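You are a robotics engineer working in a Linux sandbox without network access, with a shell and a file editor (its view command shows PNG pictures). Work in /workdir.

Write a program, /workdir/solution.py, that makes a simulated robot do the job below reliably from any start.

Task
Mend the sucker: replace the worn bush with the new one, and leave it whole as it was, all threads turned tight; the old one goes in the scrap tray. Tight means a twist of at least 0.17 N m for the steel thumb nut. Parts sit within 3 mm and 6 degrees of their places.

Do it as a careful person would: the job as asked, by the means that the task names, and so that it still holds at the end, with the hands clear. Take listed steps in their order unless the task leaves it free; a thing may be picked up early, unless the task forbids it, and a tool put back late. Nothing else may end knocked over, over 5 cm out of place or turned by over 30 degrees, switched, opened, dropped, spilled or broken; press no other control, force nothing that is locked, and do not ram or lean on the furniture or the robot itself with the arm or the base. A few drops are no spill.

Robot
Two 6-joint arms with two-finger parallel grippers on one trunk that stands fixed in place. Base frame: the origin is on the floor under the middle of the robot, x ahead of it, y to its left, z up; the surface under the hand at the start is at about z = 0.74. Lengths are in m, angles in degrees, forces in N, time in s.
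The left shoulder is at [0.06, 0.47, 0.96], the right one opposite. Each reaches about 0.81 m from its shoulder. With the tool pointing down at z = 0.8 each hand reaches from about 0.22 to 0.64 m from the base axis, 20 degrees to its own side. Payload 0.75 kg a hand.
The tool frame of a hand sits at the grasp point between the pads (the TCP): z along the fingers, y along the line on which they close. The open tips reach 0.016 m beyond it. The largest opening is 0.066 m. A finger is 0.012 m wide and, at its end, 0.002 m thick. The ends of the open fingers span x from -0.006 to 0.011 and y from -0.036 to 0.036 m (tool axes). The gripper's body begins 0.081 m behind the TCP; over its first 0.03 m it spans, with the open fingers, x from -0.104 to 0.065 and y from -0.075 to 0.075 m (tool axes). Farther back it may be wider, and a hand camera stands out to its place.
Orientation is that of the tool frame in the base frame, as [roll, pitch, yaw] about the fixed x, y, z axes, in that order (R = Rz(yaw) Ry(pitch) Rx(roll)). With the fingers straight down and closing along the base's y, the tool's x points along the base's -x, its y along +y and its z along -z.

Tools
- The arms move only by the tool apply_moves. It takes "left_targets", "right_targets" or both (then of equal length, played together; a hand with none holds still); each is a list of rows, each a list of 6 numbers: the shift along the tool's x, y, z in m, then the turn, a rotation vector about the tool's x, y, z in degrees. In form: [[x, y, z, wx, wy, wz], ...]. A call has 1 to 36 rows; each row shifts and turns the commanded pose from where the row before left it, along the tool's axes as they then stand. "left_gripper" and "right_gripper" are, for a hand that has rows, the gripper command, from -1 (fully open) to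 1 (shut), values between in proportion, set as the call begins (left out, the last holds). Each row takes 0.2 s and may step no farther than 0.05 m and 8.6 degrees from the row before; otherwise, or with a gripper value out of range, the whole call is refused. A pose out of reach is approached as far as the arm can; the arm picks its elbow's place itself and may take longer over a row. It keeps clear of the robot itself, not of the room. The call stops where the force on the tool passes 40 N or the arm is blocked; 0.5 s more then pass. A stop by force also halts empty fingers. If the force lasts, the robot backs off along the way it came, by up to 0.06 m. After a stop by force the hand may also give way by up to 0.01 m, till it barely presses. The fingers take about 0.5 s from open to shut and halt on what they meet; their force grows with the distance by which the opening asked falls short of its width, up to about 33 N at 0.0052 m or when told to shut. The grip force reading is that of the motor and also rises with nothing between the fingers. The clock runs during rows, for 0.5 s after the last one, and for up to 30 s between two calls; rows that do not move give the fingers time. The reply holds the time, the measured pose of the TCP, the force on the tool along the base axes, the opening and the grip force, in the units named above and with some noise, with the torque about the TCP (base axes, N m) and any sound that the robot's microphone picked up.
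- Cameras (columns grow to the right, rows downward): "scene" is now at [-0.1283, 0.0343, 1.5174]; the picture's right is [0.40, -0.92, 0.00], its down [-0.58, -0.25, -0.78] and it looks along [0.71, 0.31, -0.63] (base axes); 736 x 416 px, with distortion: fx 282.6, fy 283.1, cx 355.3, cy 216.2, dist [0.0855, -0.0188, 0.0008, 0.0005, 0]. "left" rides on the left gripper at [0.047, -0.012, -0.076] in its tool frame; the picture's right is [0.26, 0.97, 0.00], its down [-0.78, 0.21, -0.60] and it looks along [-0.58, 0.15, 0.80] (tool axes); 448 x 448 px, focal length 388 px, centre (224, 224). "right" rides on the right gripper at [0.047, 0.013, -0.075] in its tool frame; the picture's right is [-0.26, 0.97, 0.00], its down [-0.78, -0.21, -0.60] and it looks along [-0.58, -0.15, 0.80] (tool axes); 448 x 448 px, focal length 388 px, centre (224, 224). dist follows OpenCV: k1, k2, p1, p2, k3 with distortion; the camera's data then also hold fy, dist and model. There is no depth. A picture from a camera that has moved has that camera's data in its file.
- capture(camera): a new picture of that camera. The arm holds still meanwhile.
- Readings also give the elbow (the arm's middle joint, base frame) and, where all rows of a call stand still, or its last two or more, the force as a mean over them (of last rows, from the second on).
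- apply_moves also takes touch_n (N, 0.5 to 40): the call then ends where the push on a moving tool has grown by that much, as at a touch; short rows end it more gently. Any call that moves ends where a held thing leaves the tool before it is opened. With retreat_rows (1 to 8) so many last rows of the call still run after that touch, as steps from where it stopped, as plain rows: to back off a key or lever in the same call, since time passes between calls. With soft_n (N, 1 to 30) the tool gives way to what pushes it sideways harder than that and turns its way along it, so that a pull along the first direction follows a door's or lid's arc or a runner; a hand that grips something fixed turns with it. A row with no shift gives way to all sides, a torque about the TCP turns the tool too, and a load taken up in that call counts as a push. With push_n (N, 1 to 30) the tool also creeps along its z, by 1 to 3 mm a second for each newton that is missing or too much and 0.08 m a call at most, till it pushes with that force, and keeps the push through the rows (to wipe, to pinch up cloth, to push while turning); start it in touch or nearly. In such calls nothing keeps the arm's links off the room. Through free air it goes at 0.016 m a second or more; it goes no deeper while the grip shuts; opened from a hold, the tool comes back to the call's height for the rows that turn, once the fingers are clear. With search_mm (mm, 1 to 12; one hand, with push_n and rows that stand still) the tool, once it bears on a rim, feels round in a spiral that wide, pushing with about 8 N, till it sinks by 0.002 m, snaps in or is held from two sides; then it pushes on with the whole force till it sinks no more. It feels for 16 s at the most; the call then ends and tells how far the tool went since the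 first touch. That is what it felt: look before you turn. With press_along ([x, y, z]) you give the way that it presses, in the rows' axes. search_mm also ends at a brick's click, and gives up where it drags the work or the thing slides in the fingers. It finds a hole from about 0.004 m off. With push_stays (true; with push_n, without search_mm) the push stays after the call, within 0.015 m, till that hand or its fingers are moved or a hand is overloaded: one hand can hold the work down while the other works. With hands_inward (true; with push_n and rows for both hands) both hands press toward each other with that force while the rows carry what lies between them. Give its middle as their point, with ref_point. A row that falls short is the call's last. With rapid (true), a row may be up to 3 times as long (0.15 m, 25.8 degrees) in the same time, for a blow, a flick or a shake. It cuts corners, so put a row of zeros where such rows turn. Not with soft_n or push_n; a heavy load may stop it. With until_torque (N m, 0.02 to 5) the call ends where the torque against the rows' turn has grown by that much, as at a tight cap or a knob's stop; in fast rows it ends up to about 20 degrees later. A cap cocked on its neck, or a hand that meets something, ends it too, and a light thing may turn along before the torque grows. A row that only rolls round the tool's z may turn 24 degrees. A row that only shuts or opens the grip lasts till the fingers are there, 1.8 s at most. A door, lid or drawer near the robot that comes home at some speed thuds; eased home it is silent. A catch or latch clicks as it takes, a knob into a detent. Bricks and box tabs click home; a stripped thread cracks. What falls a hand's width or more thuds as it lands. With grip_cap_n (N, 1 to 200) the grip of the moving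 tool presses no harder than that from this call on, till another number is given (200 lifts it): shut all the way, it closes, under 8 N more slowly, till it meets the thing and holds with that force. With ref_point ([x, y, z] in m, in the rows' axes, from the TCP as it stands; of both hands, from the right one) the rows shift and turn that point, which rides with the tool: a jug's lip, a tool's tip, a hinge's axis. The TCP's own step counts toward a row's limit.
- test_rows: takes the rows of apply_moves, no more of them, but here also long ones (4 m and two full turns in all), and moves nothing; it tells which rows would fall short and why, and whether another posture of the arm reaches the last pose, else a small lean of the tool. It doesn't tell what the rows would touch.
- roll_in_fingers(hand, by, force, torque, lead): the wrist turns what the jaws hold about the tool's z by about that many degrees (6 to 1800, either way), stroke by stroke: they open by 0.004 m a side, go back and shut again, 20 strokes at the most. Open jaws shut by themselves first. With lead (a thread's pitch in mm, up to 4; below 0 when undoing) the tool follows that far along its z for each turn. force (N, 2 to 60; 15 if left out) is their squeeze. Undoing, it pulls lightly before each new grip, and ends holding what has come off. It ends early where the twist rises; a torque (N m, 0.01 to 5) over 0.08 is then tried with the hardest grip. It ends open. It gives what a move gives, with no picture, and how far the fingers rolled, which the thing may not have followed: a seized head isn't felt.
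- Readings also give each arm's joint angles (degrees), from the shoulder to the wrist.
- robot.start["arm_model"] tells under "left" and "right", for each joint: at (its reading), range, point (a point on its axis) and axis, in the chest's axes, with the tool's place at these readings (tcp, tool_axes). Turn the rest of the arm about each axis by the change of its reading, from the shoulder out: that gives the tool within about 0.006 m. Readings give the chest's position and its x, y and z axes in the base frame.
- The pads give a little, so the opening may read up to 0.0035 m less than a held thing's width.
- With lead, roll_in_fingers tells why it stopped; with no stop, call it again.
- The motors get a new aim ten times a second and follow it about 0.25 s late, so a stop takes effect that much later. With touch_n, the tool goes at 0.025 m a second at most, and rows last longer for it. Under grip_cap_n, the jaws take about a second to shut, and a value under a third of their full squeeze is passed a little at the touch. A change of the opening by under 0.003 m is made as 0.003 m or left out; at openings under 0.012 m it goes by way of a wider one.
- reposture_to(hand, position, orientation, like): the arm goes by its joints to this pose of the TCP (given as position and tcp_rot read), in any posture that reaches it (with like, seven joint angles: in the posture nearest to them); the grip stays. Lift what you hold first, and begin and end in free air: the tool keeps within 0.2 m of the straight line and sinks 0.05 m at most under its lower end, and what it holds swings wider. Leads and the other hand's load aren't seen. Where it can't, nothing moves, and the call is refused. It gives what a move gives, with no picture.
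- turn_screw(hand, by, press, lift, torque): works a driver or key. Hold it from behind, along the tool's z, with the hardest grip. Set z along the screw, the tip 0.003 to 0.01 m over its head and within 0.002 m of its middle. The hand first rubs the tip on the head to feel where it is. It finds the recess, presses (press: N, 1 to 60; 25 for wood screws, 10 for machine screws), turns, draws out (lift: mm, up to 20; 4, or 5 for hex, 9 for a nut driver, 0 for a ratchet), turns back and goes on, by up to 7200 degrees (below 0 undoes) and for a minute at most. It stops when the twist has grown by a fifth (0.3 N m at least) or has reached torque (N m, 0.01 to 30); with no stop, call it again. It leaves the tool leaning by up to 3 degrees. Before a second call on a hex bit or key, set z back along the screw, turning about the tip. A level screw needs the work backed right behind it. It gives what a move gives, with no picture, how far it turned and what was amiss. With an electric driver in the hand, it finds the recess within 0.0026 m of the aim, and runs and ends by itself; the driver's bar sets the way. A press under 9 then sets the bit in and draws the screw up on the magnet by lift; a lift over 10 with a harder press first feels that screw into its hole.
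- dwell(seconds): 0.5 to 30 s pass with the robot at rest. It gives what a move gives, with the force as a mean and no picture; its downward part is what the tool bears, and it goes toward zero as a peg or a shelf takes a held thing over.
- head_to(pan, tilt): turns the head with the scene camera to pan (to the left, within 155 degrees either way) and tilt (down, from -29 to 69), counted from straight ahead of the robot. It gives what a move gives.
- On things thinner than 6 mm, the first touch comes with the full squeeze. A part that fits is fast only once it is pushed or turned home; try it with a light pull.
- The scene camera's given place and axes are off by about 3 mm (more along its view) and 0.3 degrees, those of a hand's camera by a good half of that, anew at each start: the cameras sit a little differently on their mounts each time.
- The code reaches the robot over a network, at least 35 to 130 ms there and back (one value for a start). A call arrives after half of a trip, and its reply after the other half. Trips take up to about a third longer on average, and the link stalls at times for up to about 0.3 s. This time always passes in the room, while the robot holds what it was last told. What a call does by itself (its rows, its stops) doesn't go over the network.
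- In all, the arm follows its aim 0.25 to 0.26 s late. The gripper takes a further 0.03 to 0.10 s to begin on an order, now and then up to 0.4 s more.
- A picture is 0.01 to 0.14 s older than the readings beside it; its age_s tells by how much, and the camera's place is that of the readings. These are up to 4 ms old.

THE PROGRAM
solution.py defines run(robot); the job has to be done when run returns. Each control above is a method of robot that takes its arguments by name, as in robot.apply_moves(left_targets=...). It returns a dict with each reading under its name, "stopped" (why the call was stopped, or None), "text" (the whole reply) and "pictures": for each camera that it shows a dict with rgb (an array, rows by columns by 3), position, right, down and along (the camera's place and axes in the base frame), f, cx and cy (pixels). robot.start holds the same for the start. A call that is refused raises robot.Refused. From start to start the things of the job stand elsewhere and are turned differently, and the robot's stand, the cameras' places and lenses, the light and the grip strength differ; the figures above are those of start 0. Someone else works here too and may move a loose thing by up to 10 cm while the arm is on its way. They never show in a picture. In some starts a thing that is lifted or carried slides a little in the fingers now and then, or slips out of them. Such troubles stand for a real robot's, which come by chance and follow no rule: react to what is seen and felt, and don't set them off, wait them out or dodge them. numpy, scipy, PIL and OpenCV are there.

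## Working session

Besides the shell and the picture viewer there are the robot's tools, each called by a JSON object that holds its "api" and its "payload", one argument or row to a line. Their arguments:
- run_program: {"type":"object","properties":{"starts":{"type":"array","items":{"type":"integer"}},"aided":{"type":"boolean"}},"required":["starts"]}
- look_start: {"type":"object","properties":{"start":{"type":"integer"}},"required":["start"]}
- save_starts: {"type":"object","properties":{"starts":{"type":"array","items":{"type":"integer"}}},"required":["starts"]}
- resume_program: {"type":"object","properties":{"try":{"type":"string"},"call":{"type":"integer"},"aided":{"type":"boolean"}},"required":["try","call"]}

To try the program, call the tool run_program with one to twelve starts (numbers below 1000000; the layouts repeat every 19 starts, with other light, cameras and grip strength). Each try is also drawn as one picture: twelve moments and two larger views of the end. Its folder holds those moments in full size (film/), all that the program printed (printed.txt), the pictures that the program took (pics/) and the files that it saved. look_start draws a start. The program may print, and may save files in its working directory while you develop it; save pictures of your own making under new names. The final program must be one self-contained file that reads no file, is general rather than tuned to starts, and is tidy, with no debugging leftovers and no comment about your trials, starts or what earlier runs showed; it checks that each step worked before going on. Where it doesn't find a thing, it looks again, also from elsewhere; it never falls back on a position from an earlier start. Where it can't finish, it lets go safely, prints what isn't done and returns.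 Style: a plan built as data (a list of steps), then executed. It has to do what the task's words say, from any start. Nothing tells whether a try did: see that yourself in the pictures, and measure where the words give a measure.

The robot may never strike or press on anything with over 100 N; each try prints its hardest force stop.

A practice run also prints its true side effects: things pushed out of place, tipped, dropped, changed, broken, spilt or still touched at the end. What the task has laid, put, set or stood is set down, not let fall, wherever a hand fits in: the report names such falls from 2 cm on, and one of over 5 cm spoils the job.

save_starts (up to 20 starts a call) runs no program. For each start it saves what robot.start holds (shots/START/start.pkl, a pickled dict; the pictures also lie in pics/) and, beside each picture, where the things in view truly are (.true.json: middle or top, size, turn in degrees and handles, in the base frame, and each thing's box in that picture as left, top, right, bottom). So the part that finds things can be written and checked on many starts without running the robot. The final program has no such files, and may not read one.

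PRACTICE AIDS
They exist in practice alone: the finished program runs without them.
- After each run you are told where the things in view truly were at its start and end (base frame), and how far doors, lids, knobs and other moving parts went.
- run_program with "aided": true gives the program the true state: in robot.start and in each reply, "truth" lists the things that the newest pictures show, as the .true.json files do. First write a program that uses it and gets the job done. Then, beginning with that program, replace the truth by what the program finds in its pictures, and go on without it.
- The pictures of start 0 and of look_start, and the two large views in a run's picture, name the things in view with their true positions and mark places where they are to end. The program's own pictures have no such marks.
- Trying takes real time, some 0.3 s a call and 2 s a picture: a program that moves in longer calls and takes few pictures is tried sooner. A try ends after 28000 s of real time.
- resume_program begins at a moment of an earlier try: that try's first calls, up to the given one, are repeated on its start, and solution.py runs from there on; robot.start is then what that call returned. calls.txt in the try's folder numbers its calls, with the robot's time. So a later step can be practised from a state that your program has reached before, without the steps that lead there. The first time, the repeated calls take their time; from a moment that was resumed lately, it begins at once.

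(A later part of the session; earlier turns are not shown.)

```bash
cd /workdir && cat src/p3_arm.py src/p4_eyes.py
```

```text
# ---------------------------------------------------------------- the arm

JOINTS = [0, 1, 3, 4, 5, 6]
FULL_OPENING = 66.0
TRAVEL_HEIGHT = TABLE + 170
SINKING_LAG = np.radians([0, 0.2, 0.1, 0, 0, 0])
FRICTION = 8.5
LARGEST_LAG = np.radians([0.7, 11, 8, 1.3, 1.1, 2.5])
DEAD_ZONE = np.radians([0.04, 0.05, 0.08, 0.15, 0.12, 0.3])
STIFFNESS = 1000 * np.array([43, 265, 227, 10.6, 37, 8.5])
FREE_READING = {1: -8.5, -1: 5.0}
GEARING = {1: np.array([1, 2.2, 2.2, 1, 1, 1]), -1: np.ones(6)}
FORCE_LIMIT = 38.0
ASTRAY = 25.0
LOCAL_ERROR = spread_of([1.0] * 3, [0.3] * 3)
MOVE_ERROR = spread_of([0.3] * 3, [0.1] * 3)


class Chain:
    """The arm's kinematics, as its motors read."""

    def __init__(self, start, side):
        model = start["arm_model"][side]
        chest = pose(np.array(start["chest axes"]).T, 1000 * np.array(start["chest position"]))
        self.home = np.radians(model["at"])[JOINTS]
        self.limits = np.radians(model["range"])[JOINTS]
        self.points = apply(chest, 1000 * np.array(model["point"])[JOINTS])
        axes = np.array(model["axis"])[JOINTS] @ chest[:3, :3].T
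        self.axes = axes / np.linalg.norm(axes, axis=1)[:, None]
        self.tool = chest @ pose(Rotation.from_matrix(np.array(model["tool_axes"]).T).as_matrix(),
                                 1000 * np.array(model["tcp"]))
        self.shoulder = self.points[1]
        self.wrist = apply(inv(self.tool), self.points[4])
        self.length = np.linalg.norm(self.points[2] - self.shoulder) + np.linalg.norm(self.points[4] - self.points[2])

    def forward(self, angles):
        """The tool's pose and its Jacobian."""
        frame, axes, points = np.eye(4), [], []
        for axis, point, turn in zip(self.axes, self.points, angles - self.home):
            axes.append(frame[:3, :3] @ axis)
            points.append(apply(frame, point))
            frame = frame @ twist(np.r_[0, 0, 0, axis * turn], point)
        frame = frame @ self.tool
        return frame, np.vstack([np.cross(axes, frame[:3, 3] - points).T, np.transpose(axes)])

    def inverse(self, target, angles):
        scale = np.r_[1, 1, 1, 300, 300, 300]
        for _ in range(40):
            frame, jacobian = self.forward(angles)
            miss, jacobian = gap(target, frame) * scale, jacobian * scale[:, None]
            if np.abs(miss).max() < 0.005:
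                break
            step = np.linalg.solve(jacobian.T @ jacobian + np.eye(6), jacobian.T @ miss)
            angles = angles + step * min(1, 0.3 / np.abs(step).max())
        return angles

    def spare(self, tool):
        """By how much the wrist could go farther out before the arm is stretched."""
        arm = apply(tool, self.wrist) - self.shoulder
        distance = np.linalg.norm(arm)
        bend = max(np.radians(7), np.radians(11.5) - np.arcsin(arm[2] / distance))
        return self.length * np.cos(bend) - distance

    def within_reach(self, tool):
        """The pose itself, or the pose drawn in toward the shoulder till the arm reaches it."""
        inward = (self.shoulder - apply(tool, self.wrist)) * [1, 1, 0]
        for _ in range(4):
            tool = shift(*inward / np.linalg.norm(inward) * max(0, -self.spare(tool))) @ tool
        return tool


class Arm:
    """One arm. Poses given to it and told by it are true ones, as far as its camera has shown.

    The error of its readings is kept in a Kalman filter: an offset of each joint, a misplacement
    of the world about `anchor`, and a rest that holds only near the last picture.
    """

    def __init__(self, robot, side):
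        self.robot, self.side = robot, side
        self.chain = Chain(robot.start, side)
        self.sounds = ""
        self.take(robot.start)
        self.command, self.rows = self.read, 0
        self.opening, self.holding = FULL_OPENING, False
        self.anchor, self.last_seen = np.zeros(3), self.read
        self.error = np.zeros(18)
        self.spread = np.diag(np.r_[np.full(6, np.radians(2)), 6, 6, 3, np.radians([0.3, 0.3, 3]),
                                    np.sqrt(np.diag(LOCAL_ERROR))] ** 2)
        self.mount = inv(self.read) @ camera_pose(robot.start["pictures"][side])

    def take(self, reply):
        self.reply = reply
        self.sounds += str(reply.get("heard") or "")
        turn = Rotation.from_euler("xyz", reply[self.side + "_tcp_rot"], degrees=True)
        self.read = pose(turn.as_matrix(), 1000 * np.array(reply[self.side + "_position"]))
        self.angles = self.chain.inverse(self.read, np.radians(reply[self.side + "_joint angles"])[JOINTS])
        self.width = 1000 * reply[self.side + "_gripper_width"]

    # -- readings and truth

    def nearness(self, read):
        step = gap(read, self.last_seen)
        return np.exp(-(np.linalg.norm(step[:3]) + 150 * np.linalg.norm(step[3:])) / 200)

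    def sensitivity(self, read):
        """How the filter's state moves the tool at a read pose."""
        jacobian = self.chain.forward(self.chain.inverse(self.chain.within_reach(read), self.angles))[1]
        world = np.eye(6)
        world[:3, 3:] = -cross_matrix(read[:3, 3] - self.anchor)
        return np.hstack([jacobian, world, self.nearness(read) * np.eye(6)])

    @property
    def tool(self):
        return nudged(self.read, self.sensitivity(self.read) @ self.error)

    def reading_for(self, tool):
        read = tool
        for _ in range(2):
            read = nudged(tool, -self.sensitivity(read) @ self.error)
        return read

    def doubt(self):
        """Move the filter on to the present pose; gives the covariance of the tool's pose."""
        keep = np.r_[np.ones(12), np.full(6, self.nearness(self.read))]
        self.error, self.spread = self.error * keep, self.spread * np.outer(keep, keep)
        self.spread[12:, 12:] += (1 - keep[-1] ** 2) * LOCAL_ERROR + MOVE_ERROR
        self.last_seen = self.read
        h = self.sensitivity(self.read)
        return h @ self.spread @ h.T

    def learn(self, tool, information):
        """Take in a tool pose that was fitted with the filter's own prediction as its prior."""
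        h = self.sensitivity(self.read)
        prior = h @ self.spread @ h.T
        gain = self.spread @ h.T @ np.linalg.inv(prior)
        self.error = self.error + gain @ (gap(tool, self.read) - h @ self.error)
        self.spread = self.spread - gain @ (prior - np.linalg.inv(np.linalg.inv(prior) + information)) @ gain.T

    def shed_world_error(self):
        """Drop the level misplacement of the world; gives the motion that makes up for it."""
        level = self.error[6:12] * [1, 1, 0, 0, 0, 1]
        self.error[6:12] -= level
        return twist(-level, self.anchor)

    def look(self):
        view = View(self.robot.capture(camera=self.side)["pictures"][self.side])
        view.hide_fingers(inv(self.mount), self.width)
        view.camera = self.tool @ self.mount
        return view

    def find_mount(self):
        """Correct the camera's place on the hand by where it sees the open fingers."""
        view = View(self.robot.capture(camera=self.side)["pictures"][self.side])
        found = view.fit([([finger_outline(self.width)], np.eye(4))], inv(self.mount),
                         spread_of([2, 2, 2], [0.05] * 3), (0, 0, 10), reach=24, swing=True)
        if found.score > 0.6:
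            self.mount = inv(found.frame)
        return found.score > 0.6

    # -- moving

    def send(self, commands, opening=None, **options):
        """Play command poses, one a row; an early stop leaves the command where the hand is."""
        for first in range(0, len(commands), 36):
            rows = []
            for command in commands[first:first + 36]:
                step = inv(self.command) @ command
                rows.append([*(step[:3, 3] / 1000).tolist(), *np.degrees(logm(step[:3, :3])).tolist()])
                self.command, self.rows = command, self.rows + 1
            if opening is not None:
                self.opening = float(np.clip(opening, 0, FULL_OPENING))
                options[self.side + "_gripper"] = 1 - 2 * self.opening / FULL_OPENING
            self.take(self.robot.apply_moves(**{self.side + "_targets": rows}, **options))
            stopped = self.reply["stopped"]
            if stopped or "push_n" in options or "out of reach" in self.reply["text"]:
                self.relax()
            if self.holding and self.width < self.opening + 0.5:
                self.holding = False
                raise Slip("the part has left the fingers")
            if stopped:
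                return False
        return True

    def relax(self):
        """Take the strain out of all joints. This also makes the command a known one again."""
        self.command, self.rows = self.chain.within_reach(self.chain.forward(self.angles - self.sag)[0]), 0
        turn = Rotation.from_matrix(self.command[:3, :3]).as_euler("xyz", degrees=True)
        try:
            self.take(self.robot.reposture_to(hand=self.side, position=(self.command[:3, 3] / 1000).tolist(),
                                              orientation=turn.tolist(), like=self.reply[self.side + "_joint angles"]))
        except self.robot.Refused:
            self.command = self.read

    def refresh(self):
        """Keep the small errors of many rows from adding up in the command."""
        if self.rows > 50:
            self.relax()

    def press(self, force, rows=6, **options):
        """Let the arm press straight down by itself."""
        self.send([self.command] * rows, push_n=force, press_along=(-UP @ self.tool[:3, :3]).tolist(), **options)

    def straight(self, start, end, stride):
        step = gap(end, start)
        n = int(np.ceil(max(np.linalg.norm(step[:3]) / stride, np.degrees(np.linalg.norm(step[3:])) / 7, 0.1)))
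        return [self.chain.within_reach(nudged(start, step * (k + 1) / n)) for k in range(n)]

    def command_for(self, tool):
        read = self.chain.within_reach(self.reading_for(tool))
        return self.chain.forward(self.chain.inverse(read, self.angles) - SINKING_LAG)[0]

    def move(self, tool, stride=15, **options):
        """Go straight to a pose, to within what the joints' friction leaves."""
        return self.send(self.straight(self.command, self.command_for(tool), stride), **options)

    def move_by(self, x=0.0, y=0.0, z=0.0, stride=10, **options):
        return self.send(self.straight(self.command, shift(x, y, z) @ self.command, stride), **options)

    def travel(self, tool, height=TRAVEL_HEIGHT, **options):
        """Go up, across above everything, and down to a pose."""
        self.refresh()
        end = self.command_for(tool)
        lift = height - (self.tool[2, 3] - self.read[2, 3])
        tops = [shift(z=max(0, lift - c[2, 3])) @ c for c in (self.command, end)]
        rows = self.straight(self.command, tops[0], 20)
        tops = [self.chain.within_reach(top) for top in tops]
        a, b = (self.chain.inverse(top, self.angles) for top in tops)
        step = gap(tops[1], tops[0])
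        n = 1 + int(max(np.linalg.norm(step[:3]) / 25, np.degrees(np.abs(b - a).max()) / 4,
                        np.degrees(np.linalg.norm(step[3:])) / 5))
        for k in range(1, n + 1):
            row = self.chain.forward(a + (b - a) * k / n)[0]
            rows.append(self.chain.within_reach(shift(z=max(0, lift - row[2, 3])) @ row))
        rows += self.straight(shift(z=tops[1][2, 3] - end[2, 3]) @ end, end, 15)
        if not self.send(rows, **options):
            raise Trouble(f"the {self.side} hand was stopped on its way")

    def grip(self, opening, rows=3, **options):
        self.send([self.command] * rows, opening, **options)

    def miss(self, tool, point):
        """How far a point that rides with the tool is from where the pose would put it."""
        return apply(tool, point) - apply(self.tool, point)

    def bearing(self, point=PADS):
        """The joint offsets with which the hand pulls a point straight up with one newton."""
        frame, jacobian = self.chain.forward(self.angles)
        return jacobian.T @ np.r_[UP, np.cross(frame[:3, :3] @ point, UP)] / STIFFNESS

    @property
    def sag(self):
        """How far the joints hang behind their aims when their friction bears nothing."""
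        reach = np.linalg.norm(self.read[:2, 3] - self.chain.shoulder[:2])
        return np.radians([0, 0.0024 * reach, 0.4, 0, 0, 0])

    def aims(self):
        return self.chain.inverse(self.command, self.angles)

    def effort(self):
        """The upward pull, in newtons, that the shoulder spends on its friction and on the work."""
        return (self.aims() + self.sag - self.angles)[1] / self.bearing()[1]

    def twisting(self):
        """The clockwise twist, in N m, that the wrist spends on its friction and on the work."""
        by_lag = np.radians(yaw_of(inv(self.read) @ self.command)) * STIFFNESS[5] / 1000
        return (by_lag - self.read[:3, 2] @ self.reply[self.side + "_torque"]) / 2

    def angles_for(self, tool):
        return self.chain.inverse(self.chain.within_reach(self.reading_for(tool)), self.angles)

    def drive(self, aims, rows=1, wait=0, **options):
        """Take the command to these joint angles, after so many rows of standing still."""
        start = self.aims()
        rows = max(rows, int(np.ceil(np.max(np.degrees(np.abs(aims - start)) / [2, 2, 3, 4, 4, 8]))))
        path = [self.chain.forward(start + (aims - start) * (k + 1) / rows)[0] for k in range(rows)]
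        return self.send([self.command] * wait + path, **options)

    def roll(self, degrees, rise=0.0, wait=0, **options):
        """Roll the hand; positive is clockwise as seen from above."""
        n = int(np.ceil(abs(degrees) / 23))
        rows = [shift(z=rise * k / n) @ self.command @ yawed(degrees * k / n) for k in range(1, n + 1)]
        return self.send([self.command] * wait + rows, **options)

    def roll_to(self, tool, opening):
        """Set the fingers, then roll to a pose near by, with no strain in the joints."""
        self.refresh()
        end = self.chain.forward(self.angles_for(tool) - self.sag)[0]
        degrees = yaw_of(inv(self.command) @ end)
        n = int(np.ceil(abs(degrees) / 23))
        rolls = [end @ yawed(degrees * (k / n - 1)) for k in range(1, n + 1)]
        return self.send([self.command] + self.straight(self.command, end @ yawed(-degrees), 5) + rolls, opening)

    def held_back(self, aims):
        """Aims with the weak joints kept near where they are, so that nothing is forced sideways."""
        return np.clip(aims, self.angles - self.sag - LARGEST_LAG, self.angles - self.sag + LARGEST_LAG)

    def settle(self, tool, point=PADS, level=1.8, tries=5):
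        """Work a point of the hand onto the upright through its place in a pose.

        The fine work is left to the two wrist joints, each pushed on a little till it slips.
        """
        for _ in range(tries):
            miss = self.miss(tool, point)
            if not level < np.hypot(*miss[:2]) < ASTRAY:
                break
            aims = self.aims()
            if np.hypot(*miss[:2]) > 5:
                aims += 0.8 * (self.angles_for(shift(z=-miss[2]) @ tool) - self.angles)
            else:
                jacobian = self.chain.forward(self.angles)[1][:2, 3:5]
                need = np.linalg.solve(jacobian, miss[:2])
                wanted = np.abs(need) * np.linalg.norm(jacobian, axis=0) > 0.65 * level
                aims[3:5] += wanted * np.sign(need) * np.maximum(0.7 * np.abs(need), np.radians(0.12))
            self.drive(self.held_back(aims))

    def creep(self, tool, point=PADS, force=5.0, stride=3.0, wiggle=0.0, near=0.6):
        """Work straight up or down to a pose with at most this force beyond the arm's friction.

        Gives the distance that is left. A wiggle of the wrist keeps a sliding part from jamming.
        """
        self.refresh()
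        way = 1 if self.miss(tool, point)[2] > 0 else -1
        aims = self.aims() + way * max(0, FRICTION - 3.5 - way * self.effort()) * self.bearing(point)
        progress, turned, idle = stride, 0.0, 0
        for _ in range(int(2 * abs(self.miss(tool, point)[2]) / stride + force) + 20):
            left = way * self.miss(tool, point)[2]
            if np.hypot(*self.miss(tool, point)[:2]) > ASTRAY:
                raise Trouble(f"the {self.side} hand has been forced off its way")
            if left <= near or idle >= 2:
                break
            here = shift(z=-way * left) @ tool
            step = min(stride, 0.5 + 0.7 * left)
            rest = self.angles_for(here)
            ahead = self.angles_for(shift(z=way * step) @ here) - rest
            share = np.clip(progress / step, 0, 1)
            reading = self.reply[self.side + "_ft_force"]
            load = way * (FREE_READING[way] - reading[2])
            room = min(force - load, FORCE_LIMIT - np.linalg.norm(reading))
            astray = rest - self.angles
            astray[5] += turned
            aims += 0.6 * (share if load > 2 else 1) * astray * (np.abs(astray) > DEAD_ZONE)
            push = way * GEARING[way] * min(1.1 * step * (1 - share), room)
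            aims = self.held_back(aims) + ahead * share + push * self.bearing(point)
            swing = -np.radians(wiggle) * (np.sign(turned) or 1) - turned
            aims[5], turned = aims[5] + swing, turned + swing
            if not self.drive(aims, 1 + int(step / 3.1)):
                break
            progress = left - way * self.miss(tool, point)[2]
            idle = idle + 1 if room < 1 and progress < 0.3 else 0
        if turned:
            self.roll(np.degrees(turned))
        return way * self.miss(tool, point)[2]


# ---------------------------------------------------------------- what is where

ON_BENCH = spread_of([4, 4, 3], [1.2, 1.2, 6])
ON_PIN = spread_of([2, 2, 2], [2, 2, 1])
IN_FINGERS = spread_of([2, 1, 2], [3, 5, 2])
ARM_LENGTH = 760.0
PISTON_PLAY = spread_of([0.4, 0.4, 2], [2.5, 2.5, 1])


def upright(frame):
    return yawed(yaw_of(frame), frame[:3, 3])


def bearing_of(point, origin):
    return np.degrees(np.arctan2(point[1] - origin[1], point[0] - origin[0]))


class Bench:
    """The robot's knowledge of the bench, and the looking that keeps it true."""

    def __init__(self, robot):
        self.robot = robot
        self.arms = {side: Arm(robot, side) for side in ("left", "right")}
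        self.arm, self.helper = self.arms.values()
        self.fitter = self.arm
        self.parts = make_parts()
        self.piston = self.parts["piston"]
        self.sucker = self.tray = self.room = None
        self.decoys = []
        self.held, self.hold, self.heading, self.lean = None, None, 0.0, 0

    def seat_of(self, part, rise=0.0):
        return self.sucker @ shift(z=rise) @ part.seat

    def rise_of(self, part):
        return part.place[2, 3] - self.seat_of(part)[2, 3]

    def known_parts(self, but=None):
        if self.held:
            self.held.place = self.arm.tool @ self.hold
        return [part for part in self.parts.values() if part.place is not None and part is not but]

    def obstacles(self, but=None):
        things = [(BODY_BULK, self.sucker)] + [(part.bulk, part.place) for part in self.known_parts(but)]
        return things + ([] if self.tray is None else [(TRAY_BULK, self.tray)])

    def solids(self, view, but=None):
        """All that may hide a part, in the camera's frame."""
        things = [(BODY, self.sucker)] + [(part.shapes, part.place) for part in self.known_parts(but)]
        return [(shapes, inv(view.camera) @ place) for shapes, place in things]

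    def sight(self, rough=False):
        """Take a picture, and correct the arm's readings by the sucker if it shows."""
        arm = self.arm
        doubt = arm.doubt()
        view = arm.look()
        parts = self.known_parts()
        group = [(BODY, np.eye(4))] + [(p.shapes, inv(self.sucker) @ p.place) for p in parts if p.firm]
        loose = [(p.shapes, inv(view.camera) @ p.place) for p in parts if not p.firm]
        axes = np.kron(np.eye(2), self.sucker[:3, :3])
        found = view.fit(group, inv(view.camera) @ self.sucker, axes.T @ doubt @ axes,
                         apply(inv(self.sucker), arm.tool[:3, 3]), loose, 80 if rough else 10, rough)
        view.anchored = found.score > 0.3 and found.count > 100 or found.score > 0.6 and found.count > 40 and not rough
        if view.anchored:
            arm.learn(self.sucker @ inv(found.frame) @ inv(arm.mount), axes @ found.information @ axes.T)
            view.camera = arm.tool @ arm.mount
        if self.held:
            self.see_held(view)
        return view

    def best_fit(self, part, view, places, spread, about, reach=0):
        """The best fit of a part near any of the places, if it shows there."""
        solids = self.solids(view, part)
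        fits = [view.fit([(part.shapes, np.eye(4))], inv(view.camera) @ place, spread, about, solids, reach)
                for place in places]
        for found in sorted(fits, key=lambda fit: -fit.merit):
            if found.score > 0.35 and not view.lacks(apply(found.frame, part.face()), part.colour, solids):
                return found
        return None

    def see_held(self, view):
        """Find how the held part sits in the fingers."""
        part = self.held
        found = self.best_fit(part, view, [self.arm.tool @ self.hold], IN_FINGERS, UP * part.grip, 16)
        if found:
            self.hold = self.arm.mount @ found.frame
            self.lean = np.degrees(np.arctan2(self.hold[2, 0], -self.hold[2, 2]))
        part.place = self.arm.tool @ self.hold

    def locate(self, part, view):
        """Find a part on its pin or near its last known place on the bench."""
        if part is self.piston:
            places = [part.place] + [self.seat_of(part, rise) for rise in (0, 4, 8, 12)]
            found = self.best_fit(part, view, places, PISTON_PLAY, UP * 10)
        elif part.mounted:
            places = [part.place] + [self.seat_of(part, rise) for rise in (0, 3, 6, 9)]
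            found = self.best_fit(part, view, places, ON_PIN, part.middle)
            found = found or self.best_fit(part, view, places[1:], ON_PIN, part.middle, 16)
        else:
            found = self.best_fit(part, view, [upright(part.place)], ON_BENCH, part.middle, 24)
        if found:
            part.place = view.camera @ found.frame
        return found is not None

    def likely_places(self, part, view):
        """The bare places on the bench at which a part's edges match the picture best."""
        shoulder, height, found = self.arm.chain.shoulder, TABLE + part.height / 2, []
        for point in view.ground_points(height, 48):
            if np.linalg.norm((point - shoulder)[:2]) > ARM_LENGTH:
                continue
            for turn in [0] if part.round else range(-90, 90, 12):
                place = yawed(bearing_of(point, shoulder) + turn, [*point[:2], TABLE])
                frame = inv(view.camera) @ place
                edges = view.edges([(part.shapes, np.eye(4))], frame)
                if len(edges) > 30:
                    merit, by = view.best_shift(edges[::1 + len(edges) // 150], frame, 26)
                    place[:2, 3] = view.ground_at(view.project(apply(frame, part.middle)) + by, height)[:2]
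                    found.append((merit, place))
        taken = [thing for thing in self.obstacles(part) if thing[0] is not TRAY_BULK] + self.decoys
        found.sort(key=lambda pair: -pair[0])
        return [place for _, place in found if distance_to(place[None, :3, 3], taken)[0] > 4][:8]

    def scan(self, part, view):
        """Search a whole picture for a part that stands or lies on the bench."""
        options, tilt = [], part.tilt
        for trial in part.tilts:
            part.lay(trial)
            found = self.best_fit(part, view, self.likely_places(part, view), ON_BENCH, part.middle)
            if found and found.score > 0.4 and found.count > 60:
                options.append((found.score * found.count ** 0.8, trial, view.camera @ found.frame))
        if options:
            _, tilt, part.place = max(options, key=lambda option: option[0])
            part.mounted = False
        part.lay(tilt)
        return bool(options)

    def look_at(self, point, distance, turn=0, rough=False):
        """Look at a point from so far, turned by so much from the arm's own bearing."""
        arm = self.arm
        for lean in (0, 10, 20, 30):
            tool = yawed(bearing_of(point, arm.chain.shoulder) + turn) @ pose(leaning(lean))
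            tool[:3, 3] = point - apply(tool @ arm.mount, np.array([0, -0.15, 1]) * distance)
            tool[2, 3] = max(tool[2, 3], TRAVEL_HEIGHT)
            if arm.chain.spare(tool) > 0:
                break
        arm.travel(tool, **({} if self.held else {"opening": FULL_OPENING}))
        return self.sight(rough)

    def search(self, part):
        """Look for a part all round where it was last known to be."""
        last = (self.sucker if part.place is None else part.place)[:3, 3] * [1, 1, 0] + UP * TABLE
        rounds = [(0, 0, 260, turn) for turn in (0, 50, -50)]
        rounds += [(x, y, 280, 0) for x, y in ((100, 0), (0, 150), (-130, 0), (0, -150), (-130, 150), (-130, -150))]
        for x, y, distance, turn in rounds:
            view = self.look_at(last + [x, y, 0], distance, turn)
            if part.mounted and self.locate(part, view) or self.scan(part, view):
                part.lost, part.doubtful = False, not part.mounted
                return
        raise Trouble(f"the {part.name} is nowhere to be seen")

    def scene(self):
        return Scene(self.robot.capture(camera="scene")["pictures"]["scene"])

    def calibrate(self):
        """Find the error of the working arm's readings by looking at the sucker from two sides."""
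        arm = self.arm
        arm.anchor = self.sucker[:3, 3]
        target = arm.anchor + UP * 60
        seen = [self.look_at(target, 280, 0, rough=True).anchored]
        arm.find_mount()
        seen += [self.look_at(target, 210, turn, rough=True).anchored for turn in (-40, 20)]
        return sum(seen) >= 2
```

```bash
cd /workdir && cat src/p5_hands.py
```

```text
# ---------------------------------------------------------------- handling the parts

GAPE = 15.0
NUT_OPENING, LIGHT_GRIP = 33.0, 21.2
TIGHT, TIGHT_ENOUGH = 0.27, 0.21
LEAN_BACK, LEAN_AHEAD = -35, 40


def leans_from(least):
    return np.arange(least, LEAN_AHEAD, 3)


class Hands(Bench):
    """Taking, carrying, fitting and turning parts."""

    def tool_for(self, place, heading, hold=None):
        """The tool's pose with the held part level at a place."""
        return yawed(heading, place[:3, 3]) @ inv(self.hold if hold is None else hold)

    def stance(self, part, place, leans=leans_from(0), at_seat=False):
        """The best heading and lean of the hand for having a part at a place; earlier leans are preferred.

        A well bent arm is the steadier, so the hand leans out to spare the arm some of its reach.
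        """
        arm = self.arm
        radial = bearing_of(place[:3, 3], arm.chain.shoulder)
        easiest, headings = radial, radial + np.arange(-90, 91, 15)
        if not part.round and not (self.held and not at_seat):
            headings = [yaw_of(place) if part.tilt else radial + wrap(yaw_of(place) - radial, 180)]
        elif at_seat and part.swing < 90:
            middle = self.middle_heading(place)
            headings = middle + np.arange(-part.swing, part.swing + 1, 5)
            easiest = middle if part.form is NUT else radial
        points = hand_points(part.width + GAPE)
        obstacles = [thing for thing in self.obstacles(part) if np.linalg.norm(gap(thing[1], place)[:2]) > 15]
        rise, ease = (max(0, part.pin + 10 - part.seat[2, 3]), 35) if at_seat else (15, 20)
        sample = self.tool_for(place, radial, part.hold(0))
        error = arm.reading_for(sample) @ inv(sample)
        options = []
        for lean in leans:
            for heading in headings:
                tool = self.tool_for(place, heading, part.hold(lean))
                spare = min(arm.chain.spare(error @ shift(z=up) @ tool) for up in (0, rise))
                clear = 20 if at_seat else distance_to(apply(tool, points), obstacles).min()
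                cost = abs(lean - leans[0]) + 0.05 * abs(heading - easiest) + 4 * max(0, 12 - clear)
                cost += 0.6 * max(0, ease - spare) + 3 * max(0, 12 - spare)
                options.append((cost + 1.2 * max(0, lean - 12) * (at_seat and part.form is NUT), heading, lean))
        return min(options)[1:]

    def middle_heading(self, place):
        """The way along the sucker's x axis that is nearer to the arm's own bearing."""
        radial = bearing_of(place[:3, 3], self.arm.chain.shoulder)
        return radial + wrap(yaw_of(self.sucker) - radial, 180)

    def reach_for(self, part, least_lean=0):
        """Put the open fingers round a part; a fallen one is taken so that it can be turned toward upright."""
        arm = self.arm
        for _ in range(5):
            leans = np.arange(LEAN_BACK, LEAN_AHEAD + 1, 5)[::np.sign(part.tilt)] if part.tilt else leans_from(least_lean)
            heading, lean = self.stance(part, part.place, leans, part.mounted)
            hold, planned, tilt = part.hold(lean), part.place, part.tilt
            above = max(30, part.height - part.grip + 18, part.pin - part.seat[2, 3] if part.mounted else 0)
            arm.travel(shift(z=above) @ self.grasp(part, heading, hold), opening=part.width + GAPE)
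            view = self.sight()
            seen = not part.doubtful and self.locate(part, view) or not part.mounted and self.scan(part, view)
            if not seen:
                self.decoys += [(DECOY_BULK, part.place)] * part.doubtful
                self.search(part)
                continue
            step = gap(part.place, planned)
            if part.tilt != tilt or np.hypot(*step[:2]) > 12 or tilt and not part.round and abs(step[5]) > 0.5:
                continue
            part.doubtful = False
            miss = arm.miss(shift(z=7) @ self.grasp(part, heading, hold), PADS)
            aside = shift(*miss[:2], -4) @ arm.command
            arm.send(arm.straight(arm.command, aside, 15) + arm.straight(aside, shift(*miss) @ arm.command, 8))
            if self.locate(part, self.sight()):
                tool = self.grasp(part, heading, hold)
                if arm.creep(tool, force=3, near=1) < 2.5:
                    arm.settle(tool)
                    self.hold, self.heading, self.lean = hold, heading, lean
                    return
        raise Trouble(f"the fingers could not be put round the {part.name}")

    def grasp(self, part, heading, hold):
        """The tool's pose for taking a part where it is now."""
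        if not part.round:
            heading += wrap(yaw_of(part.place) - heading, 180)
        return self.tool_for(shift(*apply(part.place, UP * part.grip) - UP * part.grip), heading, hold)

    def shut_on(self, part):
        arm = self.arm
        arm.grip(0)
        if not part.waist - 4.5 < arm.width < part.width + 1.5:
            arm.grip(part.width + GAPE)
            part.doubtful = not part.mounted
            raise Trouble(f"the fingers missed the {part.name}")
        arm.relax()
        self.hold = shift(*(inv(arm.tool) @ part.place)[:3, 3] * [1, 0, 1]) @ pose(self.hold[:3, :3])
        self.held, arm.holding, part.firm = part, True, False

    def release(self):
        """Count the held part as standing by itself from now on."""
        self.arm.relax()
        self.held.place, self.held, self.arm.holding = self.arm.tool @ self.hold, None, False

    def let_go(self, above=30):
        """Open the fingers and draw them up."""
        opening = self.held.width + GAPE
        self.release()
        self.arm.grip(opening)
        self.arm.move_by(z=above, stride=8)

    def pick_up(self, part, least_lean=0):
        self.reach_for(part, least_lean)
        self.shut_on(part)
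        if not part.mounted:
            self.arm.move_by(z=25, stride=8)
        elif not self.draw_off(part):
            raise Trouble(f"the {part.name} does not come off")

    def draw_off(self, part):
        """Lift the held part off its pin; if it does not come, leave it as it was."""
        arm, start = self.arm, self.arm.tool
        top = TABLE + part.pin
        if part.pin == PISTON_TOP:
            top = max(top + 9, apply(self.piston.place, UP * self.piston.height)[2])
        end = shift(z=top + 4 - part.place[2, 3]) @ start
        part.mounted = arm.creep(end, force=part.force, stride=4, wiggle=part.wiggle, near=2) > 4
        if part.mounted:
            arm.creep(start, force=1, near=1.5)
        return not part.mounted

    def fetch(self, part, least_lean, most_lean=LEAN_AHEAD):
        """Have a part upright in the fingers, with their lean within bounds."""
        for _ in range(8):
            if self.held is not part:
                self.pick_up(part, least_lean)
            self.sight()
            if not part.tilt and least_lean - 5 < self.lean <= most_lean:
                return
            self.park()
        raise Trouble(f"the {part.name} cannot be taken the right way")

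    def free_spot(self, part, near, arms):
        """The bare place nearest to a point where the arms can easily set down or take a part."""
        cells, room = Scene.GRID[::3, ::3].reshape(-1, 2), self.room[::3, ::3].ravel()
        points = np.c_[cells, np.full(len(cells), TABLE)]
        clear = np.minimum(room, distance_to(points, self.obstacles(part)))
        cost = np.linalg.norm(cells - near[:2], axis=1) + 20 * np.maximum(0, part.radius + 42 - clear)
        cost += 20 * np.maximum(0, 125 - np.linalg.norm(cells - self.sucker[:2, 3], axis=1))
        for arm in arms:
            cost += 5 * np.maximum(0, np.abs(np.linalg.norm(cells - arm.chain.shoulder[:2], axis=1) - 440) - 120)
        return shift(*points[cost.argmin()])

    def set_down(self, place, play=4, ground=plain):
        """Stand the held part at a place, by feel."""
        arm, part = self.arm, self.held
        heading, _ = self.stance(part, place, [self.lean])
        arm.travel(shift(z=6 + play) @ self.tool_for(place, heading))
        view = self.sight()
        if view.lacks(apply(inv(view.camera) @ place, circle(0, 0, part.radius + 8)[:, :3]), ground, self.solids(view)):
            raise Trouble(f"the place for the {part.name} is not as it was")
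        depth = part.place[2, 3] - place[2, 3] + play
        if arm.creep(shift(z=-depth) @ arm.tool, self.hold[:3, 3], force=3, stride=4) > 2 * play + 4:
            raise Trouble(f"something is in the way of the {part.name}")
        self.let_go()
        part.place = shift(z=place[2, 3] - part.place[2, 3]) @ upright(part.place)

    def turn_over(self, part):
        """Take the fallen part in the fingers as turned toward upright, by as much as the hand can lean."""
        turn = np.clip(part.tilt, LEAN_BACK - self.lean, LEAN_AHEAD - self.lean)
        if abs(turn) > 50:
            lying = self.hold @ part.rest
            part.lay(part.tilt - turn)
            self.hold, self.lean = lying @ inv(part.rest), self.lean + turn

    def park(self):
        """Put the held part on the bench, between the sucker and the robot."""
        part, fallen = self.held, bool(self.held.tilt)
        self.turn_over(part)
        toward = yawed(bearing_of(self.arm.chain.shoulder, self.sucker[:3, 3]), self.sucker[:3, 3])
        self.set_down(self.free_spot(part, apply(toward, np.array([165 if fallen else 125, 0, 0])), [self.arm]))
        part.lay(min(part.tilts, key=lambda tilt: abs(tilt - part.tilt)))
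        part.doubtful = fallen and not part.tilt
        if not self.locate(part, self.sight()):
            self.search(part)

    def pin_of(self, part, view):
        """The top of the pin that a part goes over, as a place."""
        if part.pin == PISTON_TOP:
            self.locate(self.piston, view)
            return self.piston.place @ shift(z=self.piston.height)
        return self.seat_of(part, part.pin - part.seat[2, 3])

    def thread_on(self, part, depth):
        """Bring the held part down over its pin; where it bears on the pin's top, feel for the hole."""
        arm = self.arm
        for k in range(5):
            pin = self.pin_of(part, self.sight())
            if part.place[2, 3] > pin[2, 3] + 7:
                arm.creep(self.tool_for(shift(z=4) @ pin, self.heading), self.hold[:3, 3], force=2, near=1.5)
                pin = self.pin_of(part, self.sight())
            if part.place[2, 3] > pin[2, 3] + 1:
                arm.settle(self.tool_for(pin, self.heading), self.hold[:3, 3], level=1.2)
            arm.creep(self.tool_for(shift(z=-depth - 2) @ pin, self.heading), self.hold[:3, 3], force=1.5, stride=2)
            pin = self.pin_of(part, self.sight())
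            if k and part.place[2, 3] > pin[2, 3] - depth + 2 and np.hypot(*gap(part.place, pin)[:2]) < 4.5:
                arm.press(6, search_mm=5)
                pin = self.pin_of(part, self.sight())
            if part.place[2, 3] < pin[2, 3] - depth + 2 and np.hypot(*gap(part.place, pin)[:2]) < 6:
                part.mounted = part.form is not NUT or self.takes_thread(part)
                if part.mounted:
                    return
            arm.relax()
            arm.move_by(z=25 + pin[2, 3] - part.place[2, 3], stride=6)
            self.sight()
            if self.lean < self.stance(part, self.seat_of(part), at_seat=True)[1] - 6:
                break
            arm.move(self.tool_for(shift(z=14) @ pin, self.heading), stride=5)
        raise Trouble(f"the {part.name} does not go onto its pin")

    def takes_thread(self, nut):
        """Give the held nut a first turn, and try with a light pull whether it is fast."""
        arm = self.arm
        arm.roll(self.sweep(nut))
        start = arm.tool
        fast = arm.creep(shift(z=5) @ start, force=2.5, stride=2.5, near=1.5) > 2.5
        nut.place = arm.tool @ self.hold
        return fast

    def push_home(self, part):
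        """Work the held part down its pin into its seat."""
        arm = self.arm
        for k in range(9):
            aside = yawed(137 * k) @ shift(0.7 * np.sqrt(k))
            seat = shift(*aside[:3, 3]) @ self.seat_of(part, -2)
            force, before = part.force * min(1, (k + 1) / 4), arm.tool[2, 3]
            arm.creep(self.tool_for(seat, self.heading), self.hold[:3, 3], force=force, wiggle=part.wiggle)
            self.sight()
            stuck = k > 3 and arm.tool[2, 3] > before - 0.6
            if self.rise_of(part) < (3.5 if stuck else 1.2):
                return
            arm.relax()
        raise Trouble(f"the {part.name} does not go home")

    def press_on(self, part, force):
        """Press on the middle of a part on its pin with the shut fingertips."""
        arm = self.arm
        heading, lean = self.stance(part, part.place, at_seat=True)
        hold = inv(pose(leaning(lean), UP * part.form.mouth - leaning(lean) @ TIPS))
        arm.travel(shift(z=30) @ self.tool_for(part.place, heading, hold), opening=part.width + GAPE)
        if not self.locate(part, self.sight()):
            part.lost = True
            raise Trouble(f"the {part.name} is not on its pin")
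        tool = self.tool_for(shift(*apply(part.place, UP * part.form.mouth) - UP * part.form.mouth), heading, hold)
        arm.grip(0)
        arm.creep(shift(z=9) @ tool, TIPS, force=2, near=2)
        arm.settle(tool, TIPS, level=1.2)
        arm.creep(shift(z=-3) @ tool, TIPS, force=4)
        arm.press(force, 15)
        arm.move_by(z=35, stride=8)
        arm.grip(part.width + GAPE)

    def carry_to_pin(self, part):
        """Fetch a part and hold it over its pin."""
        seat = self.seat_of(part)
        lean = self.stance(part.standing(), seat, at_seat=True)[1]
        self.fetch(part, lean, lean + 10)
        self.heading = self.stance(part, seat, [self.lean], at_seat=True)[0]
        top = PISTON_TOP + self.rise_of(self.piston) if part.pin == PISTON_TOP or not part.round else part.pin
        self.arm.travel(self.tool_for(self.seat_of(part, top + 14 - part.seat[2, 3]), self.heading))

    def sweep(self, nut):
        """How far the hand may roll either way at a nut without meeting the piston."""
        return min(45, 65 - abs(self.heading - self.middle_heading(nut.place)))

    def steady(self, nut, roll):
        """Have the open hand round a nut, rolled by so much and without strain."""
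        arm = self.arm
        tool = self.tool_for(self.seat_of(nut, self.rise_of(nut)), self.heading, nut.hold(self.lean)) @ yawed(roll)
        arm.roll_to(tool, NUT_OPENING)
        for _ in range(3):
            miss = arm.miss(tool, PADS)
            level = -2.5 < miss[2] < 3 + min(1.5, self.rise_of(nut))
            if level and np.hypot(*miss[:2]) < 3:
                return
            if not level:
                arm.creep(tool, force=2, stride=2, near=2)
            arm.settle(tool, tries=4)
            arm.relax()

    def stroke(self, nut, start, end, opening):
        """Turn a nut by one roll of the wrist; gives how far the hand rose meanwhile."""
        self.steady(nut, start)
        height, rise = self.arm.tool[2, 3], self.rise_of(nut) - THREAD_PITCH * (end - start) / 360
        self.arm.roll(end - start, wait=2, opening=opening)
        nut.place = self.seat_of(nut, np.clip(rise, 0, THREAD_LENGTH))
        return self.arm.tool[2, 3] - height

    def strokes_for(self, nut, length):
        return int(np.ceil(max(0, length) / THREAD_PITCH * 180 / self.sweep(nut)))

    def tighten(self, nut):
        """Turn a nut on in small steps with the hardest grip; gives the highest twist that it took."""
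        arm = self.arm
        self.steady(nut, -25)
        arm.roll(8)
        free, highest = arm.twisting(), 0.0
        arm.grip(0)
        for _ in range(10):
            arm.roll(3.5)
            highest = max(highest, arm.twisting() - free)
            if highest >= TIGHT:
                break
        arm.grip(NUT_OPENING)
        return highest
```

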